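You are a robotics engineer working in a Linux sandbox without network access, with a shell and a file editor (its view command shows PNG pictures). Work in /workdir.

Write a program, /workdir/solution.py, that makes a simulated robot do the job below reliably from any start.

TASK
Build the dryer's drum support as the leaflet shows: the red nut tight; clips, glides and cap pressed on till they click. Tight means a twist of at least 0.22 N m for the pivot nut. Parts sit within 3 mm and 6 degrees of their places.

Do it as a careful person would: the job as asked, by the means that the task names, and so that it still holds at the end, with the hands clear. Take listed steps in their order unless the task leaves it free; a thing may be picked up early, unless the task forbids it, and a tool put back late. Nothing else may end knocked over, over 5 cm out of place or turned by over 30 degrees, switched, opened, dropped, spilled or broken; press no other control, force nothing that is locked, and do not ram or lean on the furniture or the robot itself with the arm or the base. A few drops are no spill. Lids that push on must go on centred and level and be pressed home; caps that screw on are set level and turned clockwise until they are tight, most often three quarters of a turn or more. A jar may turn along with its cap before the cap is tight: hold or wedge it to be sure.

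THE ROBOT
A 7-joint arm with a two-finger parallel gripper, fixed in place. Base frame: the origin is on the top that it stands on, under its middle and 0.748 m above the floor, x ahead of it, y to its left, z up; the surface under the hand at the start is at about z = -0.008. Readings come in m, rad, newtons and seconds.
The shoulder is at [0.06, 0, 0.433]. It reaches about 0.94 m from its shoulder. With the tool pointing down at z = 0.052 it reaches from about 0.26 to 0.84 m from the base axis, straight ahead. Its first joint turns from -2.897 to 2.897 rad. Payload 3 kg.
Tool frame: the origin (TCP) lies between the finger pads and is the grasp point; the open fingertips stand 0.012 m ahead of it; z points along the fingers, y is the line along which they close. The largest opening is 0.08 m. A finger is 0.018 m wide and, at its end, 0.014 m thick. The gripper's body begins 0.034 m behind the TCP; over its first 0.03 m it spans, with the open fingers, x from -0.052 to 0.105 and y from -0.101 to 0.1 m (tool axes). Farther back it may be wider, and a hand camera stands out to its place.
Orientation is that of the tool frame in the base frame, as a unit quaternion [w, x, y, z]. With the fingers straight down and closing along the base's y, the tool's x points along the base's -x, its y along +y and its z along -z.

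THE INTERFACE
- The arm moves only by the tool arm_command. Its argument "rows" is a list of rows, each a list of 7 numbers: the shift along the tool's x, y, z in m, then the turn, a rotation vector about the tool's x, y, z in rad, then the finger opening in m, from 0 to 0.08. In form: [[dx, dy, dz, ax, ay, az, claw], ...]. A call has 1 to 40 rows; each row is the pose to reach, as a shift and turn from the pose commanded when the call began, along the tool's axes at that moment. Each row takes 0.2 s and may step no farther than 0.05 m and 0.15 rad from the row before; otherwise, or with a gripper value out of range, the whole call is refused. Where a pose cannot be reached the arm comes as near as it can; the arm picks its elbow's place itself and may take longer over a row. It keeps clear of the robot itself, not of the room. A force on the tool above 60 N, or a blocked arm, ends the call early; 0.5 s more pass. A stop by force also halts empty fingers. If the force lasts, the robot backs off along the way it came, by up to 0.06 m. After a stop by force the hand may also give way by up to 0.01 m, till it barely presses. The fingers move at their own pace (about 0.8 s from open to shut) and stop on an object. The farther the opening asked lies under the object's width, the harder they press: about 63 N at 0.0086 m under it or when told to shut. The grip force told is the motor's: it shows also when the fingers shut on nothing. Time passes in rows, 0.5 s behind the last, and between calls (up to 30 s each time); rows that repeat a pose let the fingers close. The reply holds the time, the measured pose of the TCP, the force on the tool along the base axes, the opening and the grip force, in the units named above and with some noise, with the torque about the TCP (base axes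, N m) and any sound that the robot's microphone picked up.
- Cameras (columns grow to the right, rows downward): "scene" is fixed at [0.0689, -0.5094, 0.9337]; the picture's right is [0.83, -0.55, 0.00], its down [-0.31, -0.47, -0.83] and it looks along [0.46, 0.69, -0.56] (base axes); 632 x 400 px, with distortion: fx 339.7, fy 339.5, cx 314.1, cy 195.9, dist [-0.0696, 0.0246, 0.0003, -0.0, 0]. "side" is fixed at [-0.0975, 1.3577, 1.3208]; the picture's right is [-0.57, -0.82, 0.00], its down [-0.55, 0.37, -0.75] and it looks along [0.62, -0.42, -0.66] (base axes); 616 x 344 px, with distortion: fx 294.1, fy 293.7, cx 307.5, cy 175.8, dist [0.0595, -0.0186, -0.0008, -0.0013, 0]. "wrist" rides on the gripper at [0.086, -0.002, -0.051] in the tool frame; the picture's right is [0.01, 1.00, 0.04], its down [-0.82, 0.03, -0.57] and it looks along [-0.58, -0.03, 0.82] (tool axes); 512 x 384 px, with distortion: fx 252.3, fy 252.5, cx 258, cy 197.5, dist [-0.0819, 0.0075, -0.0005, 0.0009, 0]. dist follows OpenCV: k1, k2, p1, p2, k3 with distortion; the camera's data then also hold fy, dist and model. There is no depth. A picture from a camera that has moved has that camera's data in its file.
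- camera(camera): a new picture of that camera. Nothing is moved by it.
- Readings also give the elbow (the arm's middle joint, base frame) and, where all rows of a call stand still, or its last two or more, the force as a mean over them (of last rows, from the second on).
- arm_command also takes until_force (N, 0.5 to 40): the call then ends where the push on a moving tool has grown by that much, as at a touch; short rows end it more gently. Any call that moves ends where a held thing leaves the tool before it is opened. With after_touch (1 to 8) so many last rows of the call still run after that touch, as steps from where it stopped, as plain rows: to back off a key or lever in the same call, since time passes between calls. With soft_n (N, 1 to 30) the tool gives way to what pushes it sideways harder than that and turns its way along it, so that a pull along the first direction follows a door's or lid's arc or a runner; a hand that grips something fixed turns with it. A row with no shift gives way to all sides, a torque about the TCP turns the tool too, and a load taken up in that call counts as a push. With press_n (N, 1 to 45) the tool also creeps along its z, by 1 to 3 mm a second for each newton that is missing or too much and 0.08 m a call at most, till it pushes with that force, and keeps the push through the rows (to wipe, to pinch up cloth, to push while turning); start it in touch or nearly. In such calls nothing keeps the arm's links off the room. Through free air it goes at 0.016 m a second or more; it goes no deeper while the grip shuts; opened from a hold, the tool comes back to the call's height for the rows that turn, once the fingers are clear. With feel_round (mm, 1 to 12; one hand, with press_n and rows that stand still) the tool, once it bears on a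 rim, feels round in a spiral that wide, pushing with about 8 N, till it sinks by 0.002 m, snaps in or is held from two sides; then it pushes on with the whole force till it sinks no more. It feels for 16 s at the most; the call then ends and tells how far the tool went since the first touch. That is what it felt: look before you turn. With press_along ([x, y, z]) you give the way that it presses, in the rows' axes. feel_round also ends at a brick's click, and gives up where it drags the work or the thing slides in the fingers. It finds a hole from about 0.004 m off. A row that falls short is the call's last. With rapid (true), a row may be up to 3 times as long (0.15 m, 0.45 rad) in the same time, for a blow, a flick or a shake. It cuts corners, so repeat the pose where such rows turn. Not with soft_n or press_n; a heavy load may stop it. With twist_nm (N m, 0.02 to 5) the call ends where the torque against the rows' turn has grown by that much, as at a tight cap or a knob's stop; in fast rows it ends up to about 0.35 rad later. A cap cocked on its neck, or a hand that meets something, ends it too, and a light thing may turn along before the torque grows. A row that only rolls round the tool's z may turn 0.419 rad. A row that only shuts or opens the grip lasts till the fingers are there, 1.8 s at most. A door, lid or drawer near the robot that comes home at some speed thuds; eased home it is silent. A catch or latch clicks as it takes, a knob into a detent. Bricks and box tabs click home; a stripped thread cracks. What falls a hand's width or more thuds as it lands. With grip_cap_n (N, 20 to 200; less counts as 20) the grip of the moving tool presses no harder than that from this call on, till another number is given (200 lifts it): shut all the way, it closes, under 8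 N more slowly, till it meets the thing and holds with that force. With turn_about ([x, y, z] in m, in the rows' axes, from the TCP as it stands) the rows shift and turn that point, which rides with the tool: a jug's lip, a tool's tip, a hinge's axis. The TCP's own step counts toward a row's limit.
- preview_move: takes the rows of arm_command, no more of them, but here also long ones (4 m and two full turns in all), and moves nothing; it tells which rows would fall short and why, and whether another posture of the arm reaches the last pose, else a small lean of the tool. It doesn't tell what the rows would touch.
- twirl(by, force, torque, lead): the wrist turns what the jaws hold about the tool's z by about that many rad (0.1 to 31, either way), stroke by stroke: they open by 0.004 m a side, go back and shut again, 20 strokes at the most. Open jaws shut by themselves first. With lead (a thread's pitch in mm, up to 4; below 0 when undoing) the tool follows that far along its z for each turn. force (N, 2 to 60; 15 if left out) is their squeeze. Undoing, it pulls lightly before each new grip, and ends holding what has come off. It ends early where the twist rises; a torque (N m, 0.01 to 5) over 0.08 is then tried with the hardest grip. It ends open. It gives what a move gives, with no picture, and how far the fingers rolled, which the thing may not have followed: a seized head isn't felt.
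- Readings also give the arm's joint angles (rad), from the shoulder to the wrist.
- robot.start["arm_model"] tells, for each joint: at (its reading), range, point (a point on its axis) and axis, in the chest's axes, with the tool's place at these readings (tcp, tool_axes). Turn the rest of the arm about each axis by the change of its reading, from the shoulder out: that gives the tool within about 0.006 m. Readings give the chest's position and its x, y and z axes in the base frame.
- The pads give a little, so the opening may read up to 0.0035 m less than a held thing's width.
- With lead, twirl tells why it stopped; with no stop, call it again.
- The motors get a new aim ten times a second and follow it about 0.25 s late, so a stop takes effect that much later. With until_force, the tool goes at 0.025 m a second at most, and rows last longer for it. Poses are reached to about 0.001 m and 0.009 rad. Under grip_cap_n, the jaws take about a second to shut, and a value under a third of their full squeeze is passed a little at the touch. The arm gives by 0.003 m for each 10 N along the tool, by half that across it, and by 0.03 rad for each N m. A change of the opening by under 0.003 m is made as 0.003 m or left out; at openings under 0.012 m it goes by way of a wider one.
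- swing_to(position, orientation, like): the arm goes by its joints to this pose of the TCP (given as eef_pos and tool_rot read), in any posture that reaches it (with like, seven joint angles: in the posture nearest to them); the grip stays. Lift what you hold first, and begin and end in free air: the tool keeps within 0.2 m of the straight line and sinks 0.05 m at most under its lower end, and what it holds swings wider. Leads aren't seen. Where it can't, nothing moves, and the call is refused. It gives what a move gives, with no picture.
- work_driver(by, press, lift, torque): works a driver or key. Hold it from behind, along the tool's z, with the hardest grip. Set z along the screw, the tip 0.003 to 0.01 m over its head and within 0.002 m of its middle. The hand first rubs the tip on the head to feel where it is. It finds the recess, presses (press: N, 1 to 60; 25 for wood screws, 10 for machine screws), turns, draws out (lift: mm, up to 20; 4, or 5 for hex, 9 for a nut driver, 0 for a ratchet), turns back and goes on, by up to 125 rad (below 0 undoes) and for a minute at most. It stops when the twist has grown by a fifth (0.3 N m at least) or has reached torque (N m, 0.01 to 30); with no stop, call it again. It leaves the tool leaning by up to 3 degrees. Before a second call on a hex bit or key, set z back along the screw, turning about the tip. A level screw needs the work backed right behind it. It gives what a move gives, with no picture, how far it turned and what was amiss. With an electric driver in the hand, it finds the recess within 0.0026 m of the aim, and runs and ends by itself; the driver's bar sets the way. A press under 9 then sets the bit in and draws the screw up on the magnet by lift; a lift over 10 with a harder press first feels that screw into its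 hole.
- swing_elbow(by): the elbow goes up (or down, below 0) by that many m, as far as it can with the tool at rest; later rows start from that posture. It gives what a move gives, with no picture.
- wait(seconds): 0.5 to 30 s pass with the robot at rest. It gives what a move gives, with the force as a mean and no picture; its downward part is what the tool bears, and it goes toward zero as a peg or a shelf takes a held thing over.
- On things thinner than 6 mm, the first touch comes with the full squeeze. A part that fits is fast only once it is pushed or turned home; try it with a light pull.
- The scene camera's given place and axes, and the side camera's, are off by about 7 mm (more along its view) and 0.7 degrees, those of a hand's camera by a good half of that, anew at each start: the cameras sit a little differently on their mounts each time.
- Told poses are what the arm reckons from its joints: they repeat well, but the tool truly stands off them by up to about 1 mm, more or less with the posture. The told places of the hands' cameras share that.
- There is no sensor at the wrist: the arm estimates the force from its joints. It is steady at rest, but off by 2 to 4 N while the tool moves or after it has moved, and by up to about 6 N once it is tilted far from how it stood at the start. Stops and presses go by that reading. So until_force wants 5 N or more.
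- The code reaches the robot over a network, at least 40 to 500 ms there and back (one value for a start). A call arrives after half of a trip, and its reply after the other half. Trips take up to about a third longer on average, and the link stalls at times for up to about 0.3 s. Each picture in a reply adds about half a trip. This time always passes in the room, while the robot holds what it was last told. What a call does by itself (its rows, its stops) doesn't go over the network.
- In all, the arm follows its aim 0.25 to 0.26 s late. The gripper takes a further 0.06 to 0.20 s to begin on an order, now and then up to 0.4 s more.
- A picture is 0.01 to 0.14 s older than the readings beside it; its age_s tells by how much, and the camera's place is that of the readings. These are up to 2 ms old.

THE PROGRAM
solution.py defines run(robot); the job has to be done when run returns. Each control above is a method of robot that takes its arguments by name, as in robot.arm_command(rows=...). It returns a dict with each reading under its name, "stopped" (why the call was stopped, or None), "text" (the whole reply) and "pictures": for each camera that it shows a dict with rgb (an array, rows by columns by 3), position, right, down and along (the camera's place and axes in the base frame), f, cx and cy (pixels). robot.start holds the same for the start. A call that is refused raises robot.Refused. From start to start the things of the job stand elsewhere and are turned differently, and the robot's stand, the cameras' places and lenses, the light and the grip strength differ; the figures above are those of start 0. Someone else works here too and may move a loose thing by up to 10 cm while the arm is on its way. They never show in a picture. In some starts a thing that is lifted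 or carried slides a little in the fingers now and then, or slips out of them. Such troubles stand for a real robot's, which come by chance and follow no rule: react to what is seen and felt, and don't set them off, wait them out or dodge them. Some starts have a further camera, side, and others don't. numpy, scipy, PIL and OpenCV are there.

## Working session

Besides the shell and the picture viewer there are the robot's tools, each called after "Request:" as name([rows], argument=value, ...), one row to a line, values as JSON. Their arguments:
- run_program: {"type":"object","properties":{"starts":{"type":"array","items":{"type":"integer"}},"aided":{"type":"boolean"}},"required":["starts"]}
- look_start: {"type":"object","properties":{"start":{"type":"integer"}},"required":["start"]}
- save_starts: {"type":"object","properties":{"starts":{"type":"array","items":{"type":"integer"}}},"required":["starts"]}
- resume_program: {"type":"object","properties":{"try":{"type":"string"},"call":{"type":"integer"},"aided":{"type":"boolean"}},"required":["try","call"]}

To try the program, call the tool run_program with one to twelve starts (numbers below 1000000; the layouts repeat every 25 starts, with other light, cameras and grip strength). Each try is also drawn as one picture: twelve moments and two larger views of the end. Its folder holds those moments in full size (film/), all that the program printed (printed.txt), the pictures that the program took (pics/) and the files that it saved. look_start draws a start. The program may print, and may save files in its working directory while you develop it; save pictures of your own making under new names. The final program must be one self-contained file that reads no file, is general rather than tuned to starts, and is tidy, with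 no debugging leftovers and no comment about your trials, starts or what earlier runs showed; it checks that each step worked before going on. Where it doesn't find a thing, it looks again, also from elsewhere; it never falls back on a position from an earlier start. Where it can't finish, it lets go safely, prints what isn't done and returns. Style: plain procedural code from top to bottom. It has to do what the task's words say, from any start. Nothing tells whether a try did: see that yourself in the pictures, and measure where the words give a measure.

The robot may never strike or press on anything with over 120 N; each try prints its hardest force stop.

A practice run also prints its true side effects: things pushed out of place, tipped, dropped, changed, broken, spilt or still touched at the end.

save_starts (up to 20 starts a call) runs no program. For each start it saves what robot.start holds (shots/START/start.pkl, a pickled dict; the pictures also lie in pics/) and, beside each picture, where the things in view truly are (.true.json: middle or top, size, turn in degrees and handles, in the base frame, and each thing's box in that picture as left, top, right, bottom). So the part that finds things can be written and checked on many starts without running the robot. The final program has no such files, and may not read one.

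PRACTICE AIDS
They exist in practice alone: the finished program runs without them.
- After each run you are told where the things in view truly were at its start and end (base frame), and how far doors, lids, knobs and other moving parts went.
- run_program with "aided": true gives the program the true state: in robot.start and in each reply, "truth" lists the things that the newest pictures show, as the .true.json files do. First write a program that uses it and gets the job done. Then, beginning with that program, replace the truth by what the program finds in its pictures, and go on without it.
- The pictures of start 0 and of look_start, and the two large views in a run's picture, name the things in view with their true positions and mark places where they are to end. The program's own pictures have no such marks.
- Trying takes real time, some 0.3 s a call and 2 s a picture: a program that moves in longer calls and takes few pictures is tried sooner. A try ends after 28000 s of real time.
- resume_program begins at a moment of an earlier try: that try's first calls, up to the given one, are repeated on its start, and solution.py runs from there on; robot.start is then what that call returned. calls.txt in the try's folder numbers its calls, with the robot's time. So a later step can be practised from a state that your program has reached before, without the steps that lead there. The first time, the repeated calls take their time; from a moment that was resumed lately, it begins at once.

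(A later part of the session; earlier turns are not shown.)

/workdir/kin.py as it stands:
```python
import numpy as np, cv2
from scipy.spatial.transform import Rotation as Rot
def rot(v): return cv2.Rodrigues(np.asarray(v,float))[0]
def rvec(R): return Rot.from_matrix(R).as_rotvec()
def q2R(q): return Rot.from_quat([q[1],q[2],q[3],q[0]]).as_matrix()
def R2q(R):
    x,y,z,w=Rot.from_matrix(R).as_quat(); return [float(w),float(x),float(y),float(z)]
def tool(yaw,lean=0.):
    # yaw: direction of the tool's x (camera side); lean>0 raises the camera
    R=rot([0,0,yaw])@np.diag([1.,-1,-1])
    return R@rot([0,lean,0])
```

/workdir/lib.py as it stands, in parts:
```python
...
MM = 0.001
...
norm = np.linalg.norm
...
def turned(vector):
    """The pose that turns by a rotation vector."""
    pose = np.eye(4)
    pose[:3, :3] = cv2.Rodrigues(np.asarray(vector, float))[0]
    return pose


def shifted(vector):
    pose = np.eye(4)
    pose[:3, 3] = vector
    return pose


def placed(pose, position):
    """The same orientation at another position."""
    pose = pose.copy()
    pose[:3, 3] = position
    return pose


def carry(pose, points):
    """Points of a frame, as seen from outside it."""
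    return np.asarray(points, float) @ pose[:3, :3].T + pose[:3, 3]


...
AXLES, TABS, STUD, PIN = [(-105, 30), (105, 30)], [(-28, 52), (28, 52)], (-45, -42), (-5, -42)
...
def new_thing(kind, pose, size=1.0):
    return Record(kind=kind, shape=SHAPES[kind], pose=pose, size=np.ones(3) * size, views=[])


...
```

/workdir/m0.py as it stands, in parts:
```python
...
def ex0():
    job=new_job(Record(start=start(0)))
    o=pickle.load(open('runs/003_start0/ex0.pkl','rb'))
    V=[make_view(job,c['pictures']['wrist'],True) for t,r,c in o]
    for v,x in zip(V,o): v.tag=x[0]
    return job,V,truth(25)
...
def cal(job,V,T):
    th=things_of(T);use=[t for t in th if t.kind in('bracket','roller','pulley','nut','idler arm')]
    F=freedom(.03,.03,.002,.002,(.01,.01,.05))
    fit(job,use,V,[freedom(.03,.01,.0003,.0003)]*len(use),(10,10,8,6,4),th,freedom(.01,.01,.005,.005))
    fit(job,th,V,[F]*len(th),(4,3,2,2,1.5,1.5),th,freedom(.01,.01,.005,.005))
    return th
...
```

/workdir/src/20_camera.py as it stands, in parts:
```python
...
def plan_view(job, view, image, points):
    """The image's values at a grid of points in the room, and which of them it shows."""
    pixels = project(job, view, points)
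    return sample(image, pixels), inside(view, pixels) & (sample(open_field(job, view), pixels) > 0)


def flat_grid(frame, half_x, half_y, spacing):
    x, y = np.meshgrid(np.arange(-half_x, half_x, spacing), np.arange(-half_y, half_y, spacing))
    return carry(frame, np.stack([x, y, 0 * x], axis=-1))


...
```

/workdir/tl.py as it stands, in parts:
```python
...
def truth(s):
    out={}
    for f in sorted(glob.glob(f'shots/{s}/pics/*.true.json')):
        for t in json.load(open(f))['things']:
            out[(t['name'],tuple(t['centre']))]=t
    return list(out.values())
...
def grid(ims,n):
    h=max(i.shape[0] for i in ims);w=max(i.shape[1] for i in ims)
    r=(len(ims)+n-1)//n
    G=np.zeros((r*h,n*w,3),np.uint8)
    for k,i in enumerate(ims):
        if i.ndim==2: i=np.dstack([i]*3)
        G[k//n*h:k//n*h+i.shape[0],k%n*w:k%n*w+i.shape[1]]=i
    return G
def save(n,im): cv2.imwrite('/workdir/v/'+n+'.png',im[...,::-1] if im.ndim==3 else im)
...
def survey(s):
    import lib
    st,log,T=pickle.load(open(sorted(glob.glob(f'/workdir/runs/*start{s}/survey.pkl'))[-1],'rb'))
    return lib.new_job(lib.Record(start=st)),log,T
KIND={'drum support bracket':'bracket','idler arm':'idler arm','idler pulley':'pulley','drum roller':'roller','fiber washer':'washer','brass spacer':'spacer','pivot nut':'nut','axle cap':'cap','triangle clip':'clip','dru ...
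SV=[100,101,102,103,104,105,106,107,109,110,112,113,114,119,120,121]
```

```bash
cd /workdir && cat src/30_shapes.py src/31_models.py src/40_fit.py
```

```text
# ---------------------------------------------------------------- shapes, in mm at their usual size

def circle(radius, x=0.0, y=0.0, count=36):
    angles = np.arange(count) * 2 * np.pi / count
    return np.column_stack([x + radius * np.cos(angles), y + radius * np.sin(angles)])


def rectangle(length, width, x=0.0, y=0.0):
    return np.array([(1, 1), (-1, 1), (-1, -1), (1, -1)]) * (length / 2, width / 2) + (x, y)


def rounded(corners, radius):
    points = np.vstack([circle(radius, x, y, 24) for x, y in corners])
    return points[ConvexHull(points).vertices]


def level(outline, z):
    return np.column_stack([outline, np.full(len(outline), z)])


def prism(outline, bottom, top):
    return np.vstack([level(outline, bottom), level(outline, top)])


def post(radius, bottom, top, x=0.0, y=0.0, chamfer=1.0):
    return np.vstack([prism(circle(radius, x, y), bottom, top - chamfer), level(circle(radius - chamfer, x, y), top)])


def make_shape(solids, marks=(), spacing=1.2, round_solids=()):
    """An edge model from convex solids and from marks (closed lines, each with the normal of its face)."""
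    lines, hulls, blocks = [], [], []
    for number, points in enumerate(solids):
        hull = ConvexHull(points)
        for face, neighbours in enumerate(hull.neighbors):
            for other in neighbours[neighbours > face]:
                one, two = hull.equations[[face, other], :3]
                if one @ two < 0.9999:
                    lines.append((*points[np.intersect1d(hull.simplices[face], hull.simplices[other])],
                                  one, two, one @ two < 0.8))
        low, high = points.min(axis=0) * MM, points.max(axis=0) * MM
        hulls.append(Record(corners=points * MM, planes=np.unique(hull.equations.round(6), axis=0) * (1, 1, 1, MM),
                            middle=(low + high) / 2, span=norm(high - low) / 2))
        blocks.append((np.eye(4), low, high, (high - low)[:2].min() / 2 * (number in round_solids)))
    for points, normal in marks:
        lines += [(a, b, normal, normal, True) for a, b in zip(points, np.roll(points, 1, axis=0))]
    rows = []
    for a, b, one, two, sharp in lines:
        count = int(np.ceil(norm(b - a) / spacing))
        rows += [((a + (b - a) * (k + 0.5) / count) * MM, (b - a) / count * MM, one, two, sharp) for k in range(count)]
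    points, steps, one, two, sharp = map(np.array, zip(*rows))
    corners = np.vstack(solids) * MM
    return Record(points=points, steps=steps, one=one, two=two, sharp=sharp, hulls=hulls, blocks=blocks,
                  corners=corners, height=corners[:, 2].max(), radius=norm(corners[:, :2], axis=1).max())


def ring_shape(radius, height, bore):
    return make_shape([prism(circle(radius), 0, height)],
                      [(level(circle(bore), height), Z), (level(circle(bore), 0), -Z)], round_solids=[0])
PLATE = 13.0
AXLES, TABS, STUD, PIN = [(-105, 30), (105, 30)], [(-28, 52), (28, 52)], (-45, -42), (-5, -42)
ARM_HOLES, ARM_AXLE, ARM_THICK = (-47.5, -7.5), 47.5, 8.0
TRIANGLE = rounded(circle(13.1, count=3), 3.6)

SHEET = placed(turned(X * 1.085), (0, -96, 2))
SHEET_FRAMES = [rectangle(400, 252, 0, 134), rectangle(400, 84, 0, 134), rectangle(100, 252, -50, 134),
                rectangle(100, 252, 150, 134)]

SHAPES = {
    "stand": make_shape([prism(rectangle(358, 354, -31, 44), 68, 102), prism(circle(125), -30, 68),
                         prism(rounded(rectangle(95, 20, 17), 70), 102, 500), prism(circle(50, -150, 170), 102, 1500)],
                        spacing=500, round_solids=[1, 2, 3]),
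    "board": make_shape([prism(rectangle(690, 270), 0, 9.5)], spacing=10),
    "leaflet": make_shape([np.vstack([carry(SHEET, prism(rectangle(420, 297, 0, 148.5), -2, 0)),
                                      level(rectangle(420, 1, 0, 96), 0)])],
                          [(carry(SHEET, level(frame, 0)), SHEET[:3, 2]) for frame in SHEET_FRAMES], spacing=12),
    "basket": make_shape([prism(rounded(rectangle(180, 210), 30), 0, 60)], spacing=10),
    "plate": make_shape([prism(rectangle(300, 150), PLATE - 1, PLATE)], spacing=15),
    "bracket": make_shape(
        [prism(rectangle(299.4, 149.4), 2.5, PLATE)] + [post(6, PLATE, 69.7, *at, chamfer=1.2) for at in AXLES]
        + [post(3.9, PLATE, 38, *STUD), post(4, PLATE, 22, *PIN)]
        + [prism(rectangle(18.3, 3, *at), PLATE, 20.7) for at in TABS], spacing=2.5, round_solids=[1, 2, 3, 4]),
    "glide": make_shape([prism(rectangle(32, 16), 0, 14), prism(rectangle(29.8, 13.8), 14, 17.6)],
                        [(level(rectangle(19, 3.6), 0), -Z)]),
    "spacer": ring_shape(11, 12, 6.4),
    "roller": make_shape([prism(circle(37), 0, 18), prism(circle(13.1), 15, 30)],
                         [(level(circle(6.3), 30), Z), (level(circle(28), 18), Z),
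                          (level(circle(6.3), 0), -Z), (level(circle(28), 0), -Z)], spacing=2.5, round_solids=[0, 1]),
    "washer": ring_shape(14, 3, 6.4),
    "clip": make_shape([prism(TRIANGLE, 0, 9)], [(level(circle(6.0), 9), Z), (level(circle(6.0), 0), -Z)]),
    "idler arm": make_shape([prism(rectangle(127, 28), 0, ARM_THICK), post(5, ARM_THICK, 40, ARM_AXLE)],
                            [(level(circle(4.4, x), z), up) for x in ARM_HOLES for z, up in ((ARM_THICK, Z), (0, -Z))],
                            spacing=2.0, round_solids=[1]),
    "nut": make_shape([prism(circle(15), 6, 17), prism(circle(9), 0, 6)],
                      [(level(circle(4), 17), Z), (level(circle(4), 0), -Z)], round_solids=[0, 1]),
    "pulley": make_shape([prism(circle(26), 19, 22), prism(circle(22), 3, 19), prism(circle(26), 0, 3)],
                         [(level(circle(5.3), 22), Z), (level(circle(5.3), 0), -Z)], spacing=2.5, round_solids=[0, 1, 2]),
    "cap": make_shape([np.vstack([prism(circle(10), 0, 12.5), level(circle(7.2), 14.3), level(circle(3.6), 15.6)])],
                      [(level(circle(5), 0), -Z)], round_solids=[0]),
}
# ---------------------------------------------------------------- fitting edge models to pictures

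def new_thing(kind, pose, size=1.0):
    return Record(kind=kind, shape=SHAPES[kind], pose=pose, size=np.ones(3) * size, views=[])


def middle_of(thing):
    return carry(thing.pose, Z * thing.shape.height * thing.size / 2)


def slopes(view):
    """How brightness and colour change from pixel to pixel, to the right and downward."""
    if "slopes" not in view.maps:
        mixed = view.rgb.astype(np.float32) @ np.float32([[0.3, 0.7, 0.3], [0.55, -0.7, 0.3], [0.15, 0, -0.6]])
        smooth = cv2.GaussianBlur(mixed, (0, 0), 0.6)
        view.maps["slopes"] = [cv2.Scharr(smooth, -1, dx, dy) / 32 for dx, dy in ((1, 0), (0, 1))]
    return view.maps["slopes"]


def edge_strength(view, pixels, normals):
    """The strength of edges across the normals, at a row of pixels for each of them."""
    right, down = (sample(slope, pixels) for slope in slopes(view))
    nx, ny = normals[:, None, :1], normals[:, None, 1:]
    return np.sqrt(np.maximum(((right * nx + down * ny) ** 2 - (right * ny - down * nx) ** 2).sum(axis=-1), 0))


def hidden_by(thing, points, eye):
    """Which points of the room the thing hides from the eye."""
    into = inv(thing.pose)
    points, eye = carry(into, points) / thing.size, carry(into, eye) / thing.size
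    rays, hidden = unit(eye - points), np.zeros(len(points), bool)
    for hull in thing.shape.hulls:
        near = np.flatnonzero(norm(np.cross(hull.middle - points, rays), axis=1) < hull.span)
        if len(near):
            outside = points[near] @ hull.planes[:, :3].T + hull.planes[:, 3] + 0.05 * MM
            rate = rays[near] @ hull.planes[:, :3].T + 1e-12
            enter = np.where(rate < 0, -outside / rate, 0).max(axis=1)
            hidden[near] |= enter < np.where(rate > 0, -outside / rate, 9).min(axis=1)
    return hidden


def seen_edges(job, view, thing, others=()):
    """The thing's edge points that face the camera: where they lie, their normals and lengths in the picture."""
    shape, camera = thing.shape, camera_pose(job, view)
    rays = carry(inv(thing.pose), camera[:3, 3]) / thing.size - shape.points
    one, two = (shape.one * rays).sum(axis=1) > 0, (shape.two * rays).sum(axis=1) > 0
    index = np.flatnonzero((one != two) | (one & shape.sharp))
    for cover in [thing] + [other for other in others if other is not thing]:
        index = index[~hidden_by(cover, carry(thing.pose, shape.points[index] * thing.size), camera[:3, 3])]
    into, local = inv(camera) @ thing.pose, shape.points[index] * thing.size
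    pixels = to_pixels(view, carry(into, local))
    along = to_pixels(view, carry(into, local + shape.steps[index] * thing.size)) - pixels
    shown = inside(view, pixels)
    columns, rows = np.rint(pixels[shown]).astype(int).T
    shown[shown] = open_field(job, view)[rows, columns] > 0
    return Record(local=local[shown], into=into, pixels=pixels[shown], normals=unit(along[shown, ::-1] * (1, -1)),
                  lengths=norm(along[shown], axis=1), share=shown.mean() if len(shown) else 0.0)


def nearest_edges(view, edges, reach):
    """For each edge point how far along its normal the picture's edge lies, in pixels, and how clear it is."""
    offsets = np.arange(-reach - 1.5, reach + 1.6, 0.5)
    strength = edge_strength(view, edges.pixels[:, None] + offsets[:, None] * edges.normals[:, None], edges.normals)
    centre = strength[:, 2:-2]
    peaks = centre * ((centre >= strength[:, 1:-3]) & (centre > strength[:, 3:-1]))
    rows, best = np.arange(len(peaks)), np.argmax(np.sqrt(peaks) * np.exp(-0.8 * (offsets[2:-2] / reach) ** 2), axis=1)
    before, top, after = (strength[rows, best + k] for k in (0, 2, 4))
    offset = offsets[best + 2] + np.clip((after - before) / np.maximum(4 * top - 2 * before - 2 * after, 1e-6), -0.6, 0.6)
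    return offset, peaks[rows, best] ** 2 / (peaks[rows, best] ** 2 + 9)


def edge_rates(view, edges):
    """How the edge points move along their normals as the thing turns, shifts and grows, and as the camera moves."""
    seen = carry(edges.into, edges.local)
    by_camera = np.column_stack([((to_pixels(view, seen + 1e-5 * axis) - edges.pixels) * edges.normals).sum(axis=1)
                                 for axis in np.eye(3)]) / 1e-5
    by_thing = by_camera @ edges.into[:3, :3]
    growth = by_thing * edges.local
    return (np.column_stack([np.cross(edges.local, by_thing), by_thing, growth, growth.sum(axis=1)]),
            -np.column_stack([np.cross(seen, by_camera), by_camera]))


def freedom(tilt=0.0, turn=0.0, slide=0.0, rise=0.0, stretch=(0, 0, 0), grow=0.0):
    """How far a fit may readily take a thing, along its own axes."""
    return np.maximum([tilt, tilt, turn, slide, slide, rise, *stretch, grow], 1e-7)


def fit(job, things, views, freedoms, reaches=(4, 3, 2, 1.5, 1.5), others=(), camera=None):
    """Moves the things, and the wrist camera's mount if it has a freedom, till their edges meet the pictures'."""
    weights = np.concatenate([*freedoms, (freedom() if camera is None else camera)[:6]]) ** -2.0
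    total = np.zeros(len(weights))
    for reach in reaches:
        tables = []
        for (number, thing), view in product(enumerate(things), views):
            edges = seen_edges(job, view, thing, others)
            if len(edges.pixels) > 5:
                rates = np.zeros((len(edges.pixels), len(weights)))
                rates[:, 10 * number:10 * number + 10], rates[:, -6:] = edge_rates(view, edges)
                offset, clear = nearest_edges(view, edges, reach)
                tables.append((rates, offset, clear * np.minimum(edges.lengths, 4) / 3))
        if not tables:
            return
        rates, offset, trust = map(np.concatenate, zip(*tables))
        step = np.zeros(len(weights))
        for width in (0.7, 0.45, 0.3):
            weighted = rates.T * trust / (1 + ((offset - rates @ step) / (width * reach)) ** 2)
            step = np.linalg.solve(weighted @ rates + np.diag(weights), weighted @ offset - weights * total)
        total += step
        for thing, change in zip(things, step[:-6].reshape(-1, 10)):
            thing.pose = thing.pose @ placed(turned(change[:3]), change[3:6])
            thing.size = thing.size * (1 + change[6:9] + change[9])
        if camera is not None:
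            job.mount = job.mount @ placed(turned(step[-6:-3]), step[-3:])


def edge_match(job, thing, views, others=()):
    """The share of the thing's edges that the pictures bear out."""
    met, length = 0.0, 1e-9
    for view in views:
        edges = seen_edges(job, view, thing, others)
        if len(edges.pixels) > 5:
            offset, clear = nearest_edges(view, edges, 2)
            met += (edges.lengths * clear * np.exp(-0.5 * offset ** 2)).sum()
            length += edges.lengths.sum()
    return met / length
```

```bash
cd /workdir && cat src/50_find.py tl.py s0.py dev/survey0.py build.py
```

```text
# ---------------------------------------------------------------- finding things

HUES = {"red": (-0.1, 0.7), "orange": (-1.03, 0.3), "yellow": (-1.38, 0.22), "green": (-2.92, 0.55), "blue": (2.27, 0.5)}


def ramp(value, zero, one):
    return np.clip((value - zero) / (one - zero), 0, 1)


def brightest(view):
    """The colour of the light and plain parts of a picture."""
    pixels = view.rgb[::4, ::4].reshape(-1, 3).astype(float) + 1
    plain = pixels[(pixels.min(axis=1) > 0.75 * pixels.max(axis=1)) & (pixels.max(axis=1) < 250)]
    plain = plain if len(plain) > 100 else pixels
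    return np.median(plain[plain.sum(axis=1) >= np.percentile(plain.sum(axis=1), 60)], axis=0)


def tint(job, view, name):
    """From 0 to 1, how much each pixel has the named colour."""
    if name not in view.maps:
        white = brightest(view) if job.white is None or view.tool is None else job.white
        rgb = cv2.GaussianBlur(view.rgb.astype(np.float32), (0, 0), 0.7) / white.astype(np.float32) + 0.04
        warm, cool, light = np.log(rgb[..., 0] / rgb[..., 1]), np.log(rgb[..., 2] / rgb[..., 1]), rgb.mean(axis=2)
        if name in HUES:
            hue, width = HUES[name]
            off = np.abs((np.arctan2(cool, warm) - hue + np.pi) % (2 * np.pi) - np.pi)
            least = 0.14 if name == "green" else 0.2
            view.maps[name] = ramp(off, 1.3 * width, 0.7 * width) * ramp(np.hypot(warm, cool), least, 1.6 * least)
        elif name == "black":
            view.maps[name] = ramp(light, 0.55, 0.42) * ramp(np.hypot(warm + 0.02, cool - 0.08), 0.26, 0.16)
        else:
            view.maps[name] = ramp(light, 0.25, 0.4) * ramp(np.hypot(warm, cool - 0.03), 0.24, 0.14)
    return view.maps[name]


def edge_maps(view, slack):
    """For eight directions, from 0 to 1, whether an edge lies within about `slack` pixels."""
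    if ("edges", slack) not in view.maps:
        right, down = slopes(view)
        straight, crossed = (right ** 2 - down ** 2).sum(axis=2), 2 * (right * down).sum(axis=2)
        power, direction = np.hypot(straight, crossed), np.arctan2(crossed, straight)
        maps = []
        for angle in np.arange(8) * np.pi / 4:
            found = (power / (power + 12) * ramp(np.cos(direction - angle), 0.5, 0.9)).astype(np.float32)
            found = cv2.GaussianBlur(cv2.dilate(found, np.ones((2 * slack - 1, 2 * slack - 1))), (0, 0), 0.6 * slack)
            found[[0, -1]] = found[:, [0, -1]] = 0.3
            maps.append(found)
        view.maps["edges", slack] = np.array(maps, np.float16)
    return view.maps["edges", slack]


def search(job, guesses, views, shifts, slack):
    """Shifts each guess to where most of its edges meet edges of the pictures; gives the guesses' scores."""
    scores = []
    for guess in guesses:
        score = np.zeros(len(shifts))
        for view in views:
            edges = seen_edges(job, view, guess)
            if len(edges.pixels) > 5:
                along = np.cumsum(edges.lengths)
                some = np.searchsorted(along, (np.arange(56) + 0.5) / 56 * along[-1])
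                points = carry(edges.into, edges.local[some]) + (shifts @ camera_pose(job, view)[:3, :3])[:, None]
                pixels = np.clip(np.rint(to_pixels(view, points)), 0, np.array(view.rgb.shape[1::-1]) - 1).astype(int)
                direction = np.rint(np.arctan2(*edges.normals[some].T[::-1]) * 8 / np.pi).astype(int) % 8
                met = edge_maps(view, slack)[direction, pixels[..., 1], pixels[..., 0]].mean(axis=1, dtype=float)
                score += edges.share * (met - 0.3)
        guess.pose = shifted(shifts[np.argmax(score)]) @ guess.pose
        scores.append(score.max() / len(views))
    return np.array(scores)


def flat_shifts(reach, spacing):
    steps = np.arange(-round(reach / spacing), round(reach / spacing) + 1) * spacing
    return np.array([(x, y, 0) for x, y in product(steps, steps)])


def best_of(guesses, scores, count):
    return [guesses[k] for k in np.argsort(-np.array(scores))[:count]]


def rough_board(job, views):
    """The board as the rectangle round the green that the pictures show on the table, or None."""
    grid = flat_grid(shifted((0.35, 0, job.table + 0.01)), 0.7, 1.0, 0.004)
    green = np.zeros(grid.shape[:2], np.uint8)
    for view in views:
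        values, shown = plan_view(job, view, tint(job, view, "green"), grid)
        green |= shown & (values > 0.5)
    green = cv2.morphologyEx(green, cv2.MORPH_OPEN, np.ones((4, 4)))
    count, labels, stats, _ = cv2.connectedComponentsWithStats(green)
    areas = stats[1:, cv2.CC_STAT_AREA]
    if count < 2 or areas.max() < 400:
        return None
    points = grid[np.isin(labels, 1 + np.flatnonzero(areas > 0.15 * areas.max()))]
    (x, y), sides, degrees = cv2.minAreaRect(points[:, :2].astype(np.float32))
    yaw = np.radians(degrees) + (np.pi / 2 if sides[0] < sides[1] else 0)
    return new_thing("board", placed(turned(Z * yaw), (x, y, job.table)),
                     np.array([(max(sides) + 0.008) / 0.69, (min(sides) + 0.006) / 0.27, 1]))


def board_half(job):
    return job.board.shape.corners.max(axis=0) * job.board.size


def find_bracket(job, views):
    """The bracket: first the rectangle of its plate, then which way round its posts stand."""
    guesses = [new_thing("plate", job.board.pose @ placed(turned(Z * yaw), Z * 0.008), size)
               for yaw, size in product(np.arange(40) * np.pi / 40, (0.94, 1.0, 1.06))]
    guesses = best_of(guesses, search(job, guesses, views[:1], flat_shifts(0.24, 0.01), 3), 10)
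    search(job, guesses, views, flat_shifts(0.015, 0.003), 2)
    for guess in guesses:
        fit(job, [guess], views, [freedom(0.03, 0.1, 0.01, 0.01, grow=0.03)], (7, 5, 4, 3))
    plate = max(guesses, key=lambda guess: search(job, [guess], views, np.zeros((1, 3)), 2)[0])
    guesses = [new_thing("bracket", plate.pose @ turned(Z * yaw), plate.size) for yaw in (0, np.pi)]
    return max(guesses, key=lambda guess: search(job, [guess], views, np.zeros((1, 3)), 2)[0])


def find_leaflet(job, views):
    """The leaflet stands beside one of the board's long sides and faces it."""
    guesses = [new_thing("leaflet", job.board.pose @ turned(Z * side) @ placed(turned(Z * yaw), (x, 0.33, 0)))
               for side, x, yaw in product((0, np.pi), (-0.12, 0, 0.12), np.arange(-7, 8) * 0.05)]
    guesses = best_of(guesses, search(job, guesses, views, flat_shifts(0.09, 0.007), 2), 6)
    for guess in guesses:
        fit(job, [guess], views, [freedom(0, 0.05, 0.01)], (6, 4, 3, 2))
    return max(guesses, key=lambda guess: edge_match(job, guess, views, job.things))


def find_basket(job, views):
    """The basket stands round the largest patch of orange, the shirt; None if there is no such patch."""
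    grid = flat_grid(job.board.pose @ shifted(Z * 0.06), 0.75, 0.5, 0.005)
    orange = np.zeros(grid.shape[:2], np.float32)
    for view in views:
        values, shown = plan_view(job, view, tint(job, view, "orange"), grid)
        orange += shown * (values - 0.3)
    return orange, grid
import pickle,json,glob,numpy as np,cv2
def truth(s):
    out={}
    for f in sorted(glob.glob(f'shots/{s}/pics/*.true.json')):
        for t in json.load(open(f))['things']:
            out[(t['name'],tuple(t['centre']))]=t
    return list(out.values())
def start(s): return pickle.load(open(f'shots/{s}/start.pkl','rb'))
def grid(ims,n):
    h=max(i.shape[0] for i in ims);w=max(i.shape[1] for i in ims)
    r=(len(ims)+n-1)//n
    G=np.zeros((r*h,n*w,3),np.uint8)
    for k,i in enumerate(ims):
        if i.ndim==2: i=np.dstack([i]*3)
        G[k//n*h:k//n*h+i.shape[0],k%n*w:k%n*w+i.shape[1]]=i
    return G
def save(n,im): cv2.imwrite('/workdir/v/'+n+'.png',im[...,::-1] if im.ndim==3 else im)
def proj(c,P):
    P=np.asarray(P,float);Rc=np.array([c['right'],c['down'],c['along']])
    X=(P-c['position'])@Rc.T
    x=X[...,0]/X[...,2];y=X[...,1]/X[...,2];r=x*x+y*y;k1,k2,p1,p2,_=c['dist'];g=1+k1*r+k2*r*r
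    return np.stack([c['f']*(x*g+2*p1*x*y+p2*(r+2*x*x))+c['cx'],c['fy']*(y*g+p1*(r+2*y*y)+2*p2*x*y)+c['cy']],-1)
def draw(job,view,things,box=None,f=4,others=(),gam=1.0,dots=True):
    import lib
    if box is None:
        p=np.vstack([lib.project(job,view,lib.carry(t.pose,t.shape.corners*t.size)) for t in things]);c=(p.min(0)+p.max(0))/2;h=(p.max(0)-p.min(0)).max()/2*1.15+4
        box=(c[0]-h,c[1]-h,c[0]+h,c[1]+h)
    if f>20: f=f/(box[2]-box[0])
    M=np.array([[f,0,-box[0]*f],[0,f,-box[1]*f]])
    im=cv2.warpAffine((255*(view.rgb/255.)**gam).astype(np.uint8),M,(int(round((box[2]-box[0])*f)),int(round((box[3]-box[1])*f))),flags=cv2.INTER_CUBIC)
    for t in things if dots else []:
        for p in lib.seen_edges(job,view,t,others).pixels:
            q=np.rint((p-box[:2])*f).astype(int)
            if 0<=q[0]<im.shape[1] and 0<=q[1]<im.shape[0]: im[q[1],q[0]]=(0,255,255) if t.kind not in('bracket','leaflet','basket','glide','pulley') else (255,0,0)
    return im
def survey(s):
    import lib
    st,log,T=pickle.load(open(sorted(glob.glob(f'/workdir/runs/*start{s}/survey.pkl'))[-1],'rb'))
    return lib.new_job(lib.Record(start=st)),log,T
KIND={'drum support bracket':'bracket','idler arm':'idler arm','idler pulley':'pulley','drum roller':'roller','fiber washer':'washer','brass spacer':'spacer','pivot nut':'nut','axle cap':'cap','triangle clip':'clip','drum glide':'glide','green work board':'board','drum support leaflet':'leaflet'}
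SV=[100,101,102,103,104,105,106,107,109,110,112,113,114,119,120,121]
from m0 import *
import time,sys
ims=[];out={}
for s in SV:
    job,V,T=survey(s);job.white=None;t0=time.time()
    job.white=np.median([brightest(v) for v in V[3:7]],axis=0)
    job.board=b=rough_board(job,V[:1]);job.things.append(b)
    FB=freedom(0,.03,.01,.01,(.03,.03,0))
    fit(job,[b],V[:7],[FB],(10,8,6,4),job.things,freedom(.007,.007,.004,.004));job.table=b.pose[2,3]
    br=find_bracket(job,[V[0]]+V[3:7]);job.things.append(br);t1=time.time()
    fit(job,[b,br],V,[FB,freedom(.03,.03,.005,.005,grow=.02)],(6,4,3,2,2,1.5),job.things,freedom(.007,.007,.004,.004));job.table=b.pose[2,3]
    t2=time.time()
    lf=find_leaflet(job,V[:3]);job.things.append(lf)
    tb=[t for t in T if 'bracket' in t['name']][0];D=inv(job.told_mount)@job.mount
    tl_=[t for t in T+truth(s-100) if 'leaflet' in t['name']]
    print(s,'br',((middle_of(br)-tb['centre'])*1e3).round(1),round((np.degrees(heading(br.pose[:,0]))-tb['yaw']+180)%360-180,1),round(br.size[0]*300-tb['size'][0]*1e3,1),round(edge_match(job,br,V,job.things),2),'cam',np.degrees(turn_of(D)).round(2),(D[:3,3]*1e3).round(1),'tab',round(job.table*1e3-min(t['foot_top_z'][0] for t in T if 'size' in t and not t['tilt'])*1e3,1),'lf',carry(inv(b.pose),lf.pose[:3,3])[:2].round(2),((lf.pose[:2,3]-tl_[0]['centre'][:2])*1e3).round() if tl_ else '',round(edge_match(job,lf,V[:3]),2),'t',round(t1-t0),round(t2-t1),round(time.time()-t2))
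    if carry(inv(b.pose),lf.pose[:3,3])[1]<0: b.pose=b.pose@turned(Z*np.pi)
    for v in V: v.maps={}
    out[s]=(job.mount,job.table,job.white,[(t.kind,t.pose,t.size) for t in job.things])
    G=flat_grid(b.pose@shifted((-.43,0,.06)),.27,.27,.0012)
    v=max(V[:7],key=lambda v:plan_view(job,v,v.rgb,G[::8,:300:8])[1].mean())
    ims.append(plan_view(job,v,v.rgb,G)[0])
pickle.dump(out,open('cal.pkl','wb'))
save('a',cv2.resize(grid(ims,6),None,fx=.7,fy=.7,interpolation=cv2.INTER_AREA))
save('b',grid([draw(job,V[k],job.things[1:],(0,0,512,384),1.8) for k in (1,6)],2))
import pickle,time
def rough_board(job,views):
    G=flat_grid(shifted((0.3,0,0.003)),0.8,1.1,0.005);n=np.zeros(G.shape[:2]);
    for v in views:
        c,ok=plan_view(job,v,cv2.GaussianBlur(v.rgb,(0,0),1).astype(np.float32)+8,G)
        c=c/np.percentile(v.rgb.reshape(-1,3),85,axis=0)
        n+=ok&(c[...,1]>1.25*c[...,0])&(c[...,1]>1.02*c[...,2])
    m=cv2.morphologyEx((n>0).astype(np.uint8),cv2.MORPH_OPEN,np.ones((3,3)))
    k,lab,st,_=cv2.connectedComponentsWithStats(m)
    big=[i for i in range(1,k) if st[i,4]>.15*st[1:,4].max()]
    P=G[np.isin(lab,big)][:,:2].astype(np.float32)
    (x,y),(a,b),t=cv2.minAreaRect(P);t=np.radians(t)
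    if a<b:a,b,t=b,a,t+np.pi/2
    print('board',x,y,a,b,t)
    return shifted((x,y,0))@turned(Z*t)
def run(robot):
    t0=time.time()
    job=new_job(robot);log=[];truth={}
    cam=robot.camera
    def add(T):
        for t in T: truth[t['name'],tuple(np.round(t['centre'],2))]=t
    add(robot.start['truth'])
    def tv(job):
        r=cam(camera='wrist');add(r['truth']);return make_view(job,r['pictures']['wrist'],True)
    globals()['take_view']=tv
    V=[make_view(job,p,k=='wrist') for k,p in robot.start['pictures'].items()]
    move(job,shifted(Z*(0.42-job.tool[2,3]))@job.tool,step=.04)
    B=rough_board(job,V)
    def L(tag,*a,**k):
        v=look_at(job,*a,**k)
        if v is None: print('no view',tag)
        else: v.tag=tag;v.joints=job.joints;log.append(v)
    L('high',B[:3,3],.6,0,heading(B[:3,3])+np.pi,.3)
    B=rough_board(job,V+log)
    if B[:2,0]@B[:2,3]<0: B=B@turned(Z*np.pi)
    for s in (1,-1):
        L('side',carry(B,(0,.25*s,.08)),.5,.7,heading(-s*B[:3,1]))
    for x in (.3,.1,-.1,-.3):
        L('mid',carry(B,(x,0,0)),.34,0,heading(-B[:3,0]),.1)
    b=np.array([t for t in truth.values() if 'bracket' in t['name']][0]['centre'])
    for a in (-1.5,0,1.5):
        L('br',b,.29,.45,heading(b)+np.pi+a)
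    for v in log: v.maps={}
    st={k:v for k,v in robot.start.items()}
    pickle.dump((st,log,list(truth.values())),open('survey.pkl','wb'))
    print('real',time.time()-t0,time.process_time())
import sys,glob
parts=[open(f).read().strip('\n') for f in sorted(glob.glob('/workdir/src/*.py'))]
text='\n\n\n'.join(parts)+'\n'
open('/workdir/lib.py','w').write(text)
for f in sys.argv[1:]: text+='\n\n'+open(f).read()
open('/workdir/solution.py','w').write(text)
```

```bash
cd /workdir && cat m0.py && python3 -c "
from tl import *
for t in truth(0): print(t)
"
```

```text
from lib import *
from tl import *
def ex0():
    job=new_job(Record(start=start(0)))
    o=pickle.load(open('runs/003_start0/ex0.pkl','rb'))
    V=[make_view(job,c['pictures']['wrist'],True) for t,r,c in o]
    for v,x in zip(V,o): v.tag=x[0]
    return job,V,truth(25)
def things_of(T):
    s=[t for t in T if 'bracket' in t['name']][0]['size'][0]/.3;out=[]
    for t in T:
        k=KIND.get(t['name'])
        if k in SHAPES and k not in('board','leaflet') and (t['tilt']==0 or k=='bracket'):
            P=shifted(t['centre'])@turned(Z*np.radians(t['yaw']))@shifted(-Z*SHAPES[k].height*s/2)
            if k=='clip': P=P@shifted(-Y*.0033)@turned(Z*np.pi/2)
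            out.append(new_thing(k,P,s));out[-1].true=P.copy()
    return out
def cal(job,V,T):
    th=things_of(T);use=[t for t in th if t.kind in('bracket','roller','pulley','nut','idler arm')]
    F=freedom(.03,.03,.002,.002,(.01,.01,.05))
    fit(job,use,V,[freedom(.03,.01,.0003,.0003)]*len(use),(10,10,8,6,4),th,freedom(.01,.01,.005,.005))
    fit(job,th,V,[F]*len(th),(4,3,2,2,1.5,1.5),th,freedom(.01,.01,.005,.005))
    return th
if __name__=='__main__':
    job,V,T=ex0();th=cal(job,V,T)
    D=inv(job.told_mount)@job.mount;print(np.degrees(turn_of(D)).round(2),(D[:3,3]*1e3).round(2))
    ims=[]
    for t in th:
        print(t.kind,((t.pose-t.true)[:3,3]*1e3).round(1),np.degrees(turn_of(inv(t.true)@t.pose)).round(1),(t.size/.97).round(3),round(edge_match(job,t,V,th),2))
    for k in SHAPES:
        if k=='bracket':continue
        t,v=min(product([t for t in th if t.kind==k],V),key=lambda x:norm(camera_pose(job,x[1])[:3,3]-x[0].pose[:3,3])+norm(project(job,x[1],x[0].pose[:3,3])-(256,192))/1000)
        ims.append(draw(job,v,[t],f=380,gam=.7))
    save('a',grid(ims,5));save('b',draw(job,V[4],[th[0]],(0,0,512,250),3.5))
{'name': 'drum support bracket', 'centre': [0.474, 0.164, 0.035], 'size': [0.291, 0.146, 0.068], 'yaw': 2.0, 'tilt': 0, 'foot_top_z': [0.001, 0.07], 'box': [297, -20, 450, 174]}
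{'name': 'idler arm', 'centre': [0.455, 0.336, 0.021], 'size': [0.123, 0.027, 0.039], 'yaw': -112.0, 'tilt': 0, 'foot_top_z': [0.001, 0.04], 'box': [447, 30, 530, 98]}
{'name': 'idler pulley', 'centre': [0.585, 0.293, 0.012], 'size': [0.05, 0.05, 0.021], 'yaw': -125.0, 'tilt': 0, 'foot_top_z': [0.001, 0.023], 'box': [410, 137, 450, 173]}
{'name': 'drum roller', 'centre': [0.33, 0.315, 0.016], 'size': [0.072, 0.072, 0.029], 'yaw': -158.0, 'tilt': 0, 'foot_top_z': [0.001, 0.03]}
{'name': 'fiber washer', 'centre': [0.187, 0.198, 0.01], 'size': [0.027, 0.027, 0.003], 'yaw': 169.0, 'tilt': 0, 'foot_top_z': [0.009, 0.012]}
{'name': 'brass spacer', 'centre': [0.185, 0.375, -0.002], 'size': [0.021, 0.021, 0.012], 'yaw': -35.0, 'tilt': 0, 'foot_top_z': [-0.008, 0.003]}
{'name': 'drum roller', 'centre': [0.257, 0.19, 0.016], 'size': [0.072, 0.072, 0.029], 'yaw': -113.0, 'tilt': 0, 'foot_top_z': [0.001, 0.03]}
{'name': 'fiber washer', 'centre': [0.183, 0.128, 0.01], 'size': [0.027, 0.027, 0.003], 'yaw': -171.0, 'tilt': 0, 'foot_top_z': [0.009, 0.012]}
{'name': 'pivot nut', 'centre': [0.712, 0.182, 0.01], 'size': [0.029, 0.029, 0.016], 'yaw': 32.0, 'tilt': 0, 'foot_top_z': [0.001, 0.018], 'box': [335, 210, 353, 226]}
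{'name': 'axle cap', 'centre': [0.687, 0.032, 0.0], 'size': [0.019, 0.019, 0.016], 'yaw': -13.0, 'tilt': 0, 'foot_top_z': [-0.008, 0.007], 'box': [254, 194, 266, 206]}
{'name': 'triangle clip', 'centre': [0.722, 0.309, 0.006], 'size': [0.029, 0.026, 0.009], 'yaw': -121.0, 'tilt': 0, 'foot_top_z': [0.001, 0.01], 'box': [401, 212, 419, 228]}
{'name': 'drum glide', 'centre': [0.653, 0.077, 0.01], 'size': [0.031, 0.016, 0.017], 'yaw': -179.0, 'tilt': 0, 'foot_top_z': [0.001, 0.019], 'box': [282, 178, 293, 198]}
{'name': 'triangle clip', 'centre': [0.852, 0.156, -0.004], 'size': [0.029, 0.026, 0.009], 'yaw': -101.0, 'tilt': 0, 'foot_top_z': [-0.008, 0.001], 'box': [312, 256, 325, 268]}
{'name': 'drum glide', 'centre': [0.739, 0.017, 0.001], 'size': [0.031, 0.016, 0.017], 'yaw': 140.0, 'tilt': 0, 'foot_top_z': [-0.008, 0.009], 'box': [243, 213, 260, 231]}
{'name': 'green work board', 'centre': [0.485, 0.209, 0.0], 'size': [0.67, 0.264, 0.017], 'yaw': -4.0, 'tilt': 0, 'foot_top_z': [-0.008, 0.009], 'box': [271, -20, 532, 258]}
```

View /workdir/start0/pics/000_scene.png

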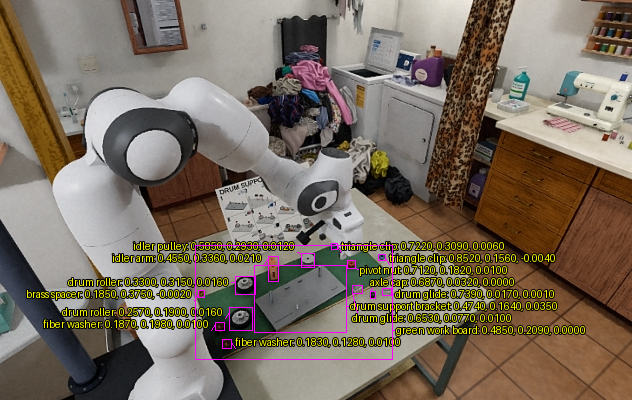

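View /workdir/v/a.png

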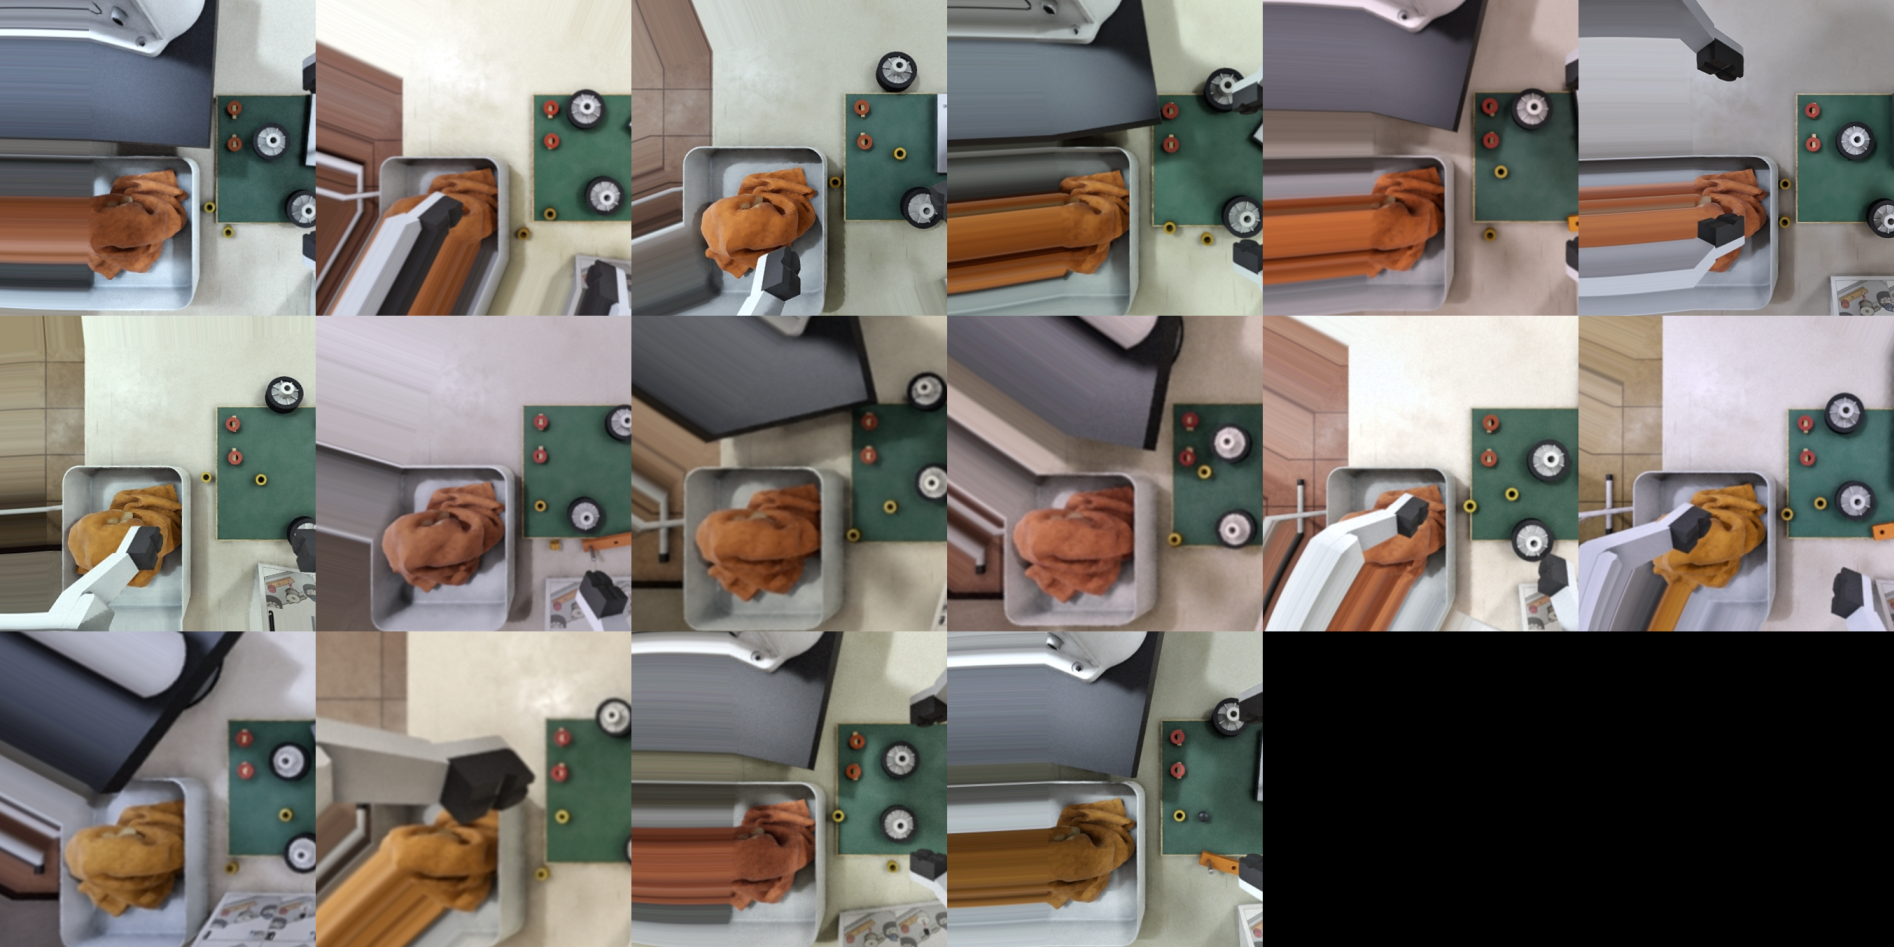

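```bash
cd /workdir && cat > t3.py <<'E'
from m0 import *
for s in range(25):
    T=truth(s)
    if s+100 in SV: T=survey(s+100)[2]
    b=[t for t in T if 'bracket' in t['name']][0]
    P=shifted(b['centre'])@turned(Z*np.radians(b['yaw']))
    r=[norm(carry(P,(x*MM,y*MM,0))[:2]-(.06,0)) for x,y in AXLES+TABS+[STUD,(50,-42)]]
    ps=[t for t in T if KIND.get(t['name']) not in (None,'board','leaflet','bracket')]
    rr=[norm(np.array(t['centre'][:2])-(.06,0)) for t in ps]
    bo=[t for t in T if 'board' in t['name']][0]
    print(s,len(ps),'seats',round(min(r),2),round(max(r),2),'yaw',b['yaw'],bo['yaw'],'parts',round(min(rr),2),round(max(rr),2),[(KIND[t['name']],t['tilt']) for t in ps if t['tilt']>3])
E
python3 t3.py
```

```text
0 14 seats 0.36 0.55 yaw 2.0 -4.0 parts 0.18 0.81 []
1 14 seats 0.57 0.67 yaw -56.0 175.0 parts 0.25 0.83 [('cap', 180)]
2 14 seats 0.35 0.54 yaw -125.0 -125.0 parts 0.15 0.8 [('pulley', 12), ('roller', 8)]
3 14 seats 0.41 0.54 yaw -45.0 9.0 parts 0.21 0.79 []
4 14 seats 0.38 0.56 yaw -21.0 -13.0 parts 0.19 0.79 [('pulley', 11)]
5 14 seats 0.21 0.37 yaw -145.0 -145.0 parts 0.21 0.67 [('glide', 90)]
6 14 seats 0.38 0.59 yaw 176.0 149.0 parts 0.18 0.8 [('roller', 11)]
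7 14 seats 0.54 0.66 yaw -61.0 180.0 parts 0.32 0.83 [('idler arm', 21), ('spacer', 90), ('cap', 180)]
8 14 seats 0.52 0.66 yaw -6.0 179.0 parts 0.31 0.79 []
9 14 seats 0.36 0.49 yaw -81.0 13.0 parts 0.23 0.81 [('roller', 11)]
10 14 seats 0.37 0.54 yaw -14.0 -11.0 parts 0.18 0.8 [('clip', 36)]
11 14 seats 0.4 0.59 yaw -19.0 -14.0 parts 0.16 0.8 [('roller', 10)]
12 14 seats 0.58 0.74 yaw -73.0 -166.0 parts 0.32 0.84 []
13 14 seats 0.49 0.63 yaw 88.0 177.0 parts 0.14 0.78 [('glide', 26)]
14 14 seats 0.32 0.49 yaw 121.0 -38.0 parts 0.17 0.79 [('clip', 28), ('clip', 29), ('glide', 90)]
15 14 seats 0.49 0.65 yaw -95.0 167.0 parts 0.24 0.8 [('idler arm', 21)]
16 14 seats 0.36 0.55 yaw -41.0 -41.0 parts 0.14 0.83 []Traceback (most recent call last):
  File "/workdir/t3.py", line 10, in <module>
    bo=[t for t in T if 'board' in t['name']][0]
       ~~~~~~~~~~~~~~~~~~~~~~~~~~~~~~~~~~~~~~^^^
IndexError: list index out of range
```

```bash
cd /workdir && ls runs; d=$(ls -d runs/*start100); ls $d $d/pics; cat $d/calls.txt | head -8; cat $d/pics/$(ls $d/pics | grep json | tail -1) | head -c 900; df -h . | tail -1; cat leaf.py | head -30; ls v
```

```text
003_start0
004_start25
005_start100
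005_start101
005_start102
005_start103
006_start104
006_start105
006_start106
006_start107
006_start109
006_start110
006_start112
006_start113
006_start114
006_start119
006_start120
006_start121
runs/005_start100:
calls.txt
film
film.png
pics
printed.txt
solution.py
survey.pkl

runs/005_start100/pics:
000_scene.json
000_scene.png
000_side.json
000_side.png
000_wrist.json
000_wrist.png
003_wrist.json
003_wrist.png
006_wrist.json
006_wrist.png
009_wrist.json
009_wrist.png
011_wrist.json
011_wrist.png
014_wrist.json
014_wrist.png
016_wrist.json
016_wrist.png
019_wrist.json
019_wrist.png
021_wrist.json
021_wrist.png
024_wrist.json
024_wrist.png
026_wrist.json
026_wrist.png
1 1.3 s arm_command
2 4.5 s swing_to
3 4.8 s camera
4 7.8 s swing_to
5 8.1 s camera
6 13.4 s swing_to
7 13.7 s camera
8 17.5 s swing_to
{"position": [0.4978, 0.0402, 0.296], "right": [-0.9662, -0.2564, -0.0272], "down": [-0.2427, 0.8689, 0.4313], "along": [-0.0869, 0.4233, -0.9018], "f": 247.5, "cx": 253.1, "cy": 202.2, "fy": 247.6, "dist": [-0.0403, 0.011, -0.0002, -0.0009, 0], "model": "radial", "age_s": 0.108}/dev/vda        252G  1.8G   80G   3% /
from tl import *
from kin import *
from scipy.optimize import minimize
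def rect(c,p,n=420):
    x,y,yaw,z=p
    u,v=np.meshgrid(np.linspace(-.21,.21,n),np.linspace(.297,0,int(n*.707)))
    a=np.radians(62)
    L=np.stack([u,-.0965+v*np.cos(a),v*np.sin(a)+.002],-1)@rot([0,0,yaw]).T+[x,y,z]
    m=proj(c,L).astype(np.float32)
    return cv2.remap(c['rgb'],m[...,0],m[...,1],cv2.INTER_CUBIC)
ref=rect(start(5)['pictures']['scene'],(.603,-.327,np.radians(-145),0))
g=lambda im,s:cv2.GaussianBlur(im.mean(2).astype(np.float32),(0,0),s)
r0=cv2.resize(ref,(80,56),interpolation=cv2.INTER_AREA)
ims=[]
for s in list(range(27))+[50]:
    T=truth(s);d=start(s);z=min(t['foot_top_z'][0] for t in T if 'size' in t and not t['tilt'])
    L=[t for t in T if 'leaflet' in t['name']];B=[t for t in T if 'board' in t['name']]
    if L: p0=[*L[0]['centre'][:2],np.radians(L[0]['yaw']),z]
    elif B:
        a=np.radians(B[0]['yaw']);p0=[*(np.array(B[0]['centre'])+rot([0,0,a])@[0,.35,0])[:2],a,z]
    else: 
        t=[t for t in T if 'bracket' in t['name']][0];a=np.radians(t['yaw']);p0=[*(np.array(t['centre'])+rot([0,0,a])@[0,.38,0])[:2],a,z]
    best=None
    for cn in ('scene','wrist'):
        c=d['pictures'][cn]
        f=lambda p,sg:-np.nan_to_num(np.corrcoef(g(rect(c,[*p,z],80),sg).ravel(),g(r0,sg).ravel())[0,1])
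        rs=np.random.RandomState(0)
        C=sorted([np.array(p0[:3])+rs.randn(3)*[.04,.03,.12] for _ in range(500)],key=lambda p:f(p,2))[:3]
        for p in C:
            o=minimize(f,p,args=(1.2,),method='Nelder-Mead')
a.png
b.png
c.png
```

```bash
cd /workdir && cat >> tl.py <<'E'
def calibrated(s):
    import lib
    job,V,T=survey(s);job.mount,job.table,job.white,th=pickle.load(open('/workdir/cal.pkl','rb'))[s]
    job.things=[lib.new_thing(*t) for t in th];job.board,job.bracket,job.leaflet=job.things[1:4];job.scale=job.bracket.size[0]
    return job,V,T
E
cat > l1.py <<'E'
from m0 import *
from scipy.optimize import minimize
job,V,T=ex0();cal(job,V,T)
print([(k,v.tag) for k,v in enumerate(V)])
L=[t for t in T+truth(0)+truth(50) if 'leaflet' in t['name']][0];print(L)
P=shifted((*L['centre'][:2],L['foot_top_z'][0]))@turned(Z*np.radians(L['yaw']))
def rect(v,y,a,sp=.001):
    G=flat_grid(P@placed(turned(X*a),(0,y,.002))@shifted(Y*.1485),.23,.165,sp)
    return plan_view(job,v,v.rgb,G)
U=[v for v in V if rect(v,-.096,1.085,.01)[1].mean()>.5];print([v.tag for v in U])
save('a',grid([rect(v,-.096,1.085,.0005)[0][::-1] for v in U[:4]],2))
E
python3 l1.py
```

```text
[(0, 'top'), (1, 'top2'), (2, 'leaf'), (3, 'br'), (4, 'tabs'), (5, 'studs'), (6, 'axle'), (7, 'studs2'), (8, 'idler arm'), (9, 'idler arm2'), (10, 'idler pulley'), (11, 'idler pulley2'), (12, 'drum roller'), (13, 'drum roller2'), (14, 'fiber washer'), (15, 'fiber washer2'), (16, 'brass spacer'), (17, 'brass spacer2'), (18, 'drum roller'), (19, 'drum roller2'), (20, 'pivot nut'), (21, 'pivot nut2'), (22, 'axle cap'), (23, 'axle cap2'), (24, 'triangle clip'), (25, 'triangle clip2'), (26, 'drum glide'), (27, 'drum glide2'), (28, 'drum glide'), (29, 'drum glide2')]Traceback (most recent call last):
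  File "/workdir/l1.py", line 5, in <module>
    L=[t for t in T+truth(0)+truth(50) if 'leaflet' in t['name']][0];print(L)
      ~~~~~~~~~~~~~~~~~~~~~~~~~~~~~~~~~~~~~~~~~~~~~~~~~~~~~~~~~~~^^^
IndexError: list index out of range
```

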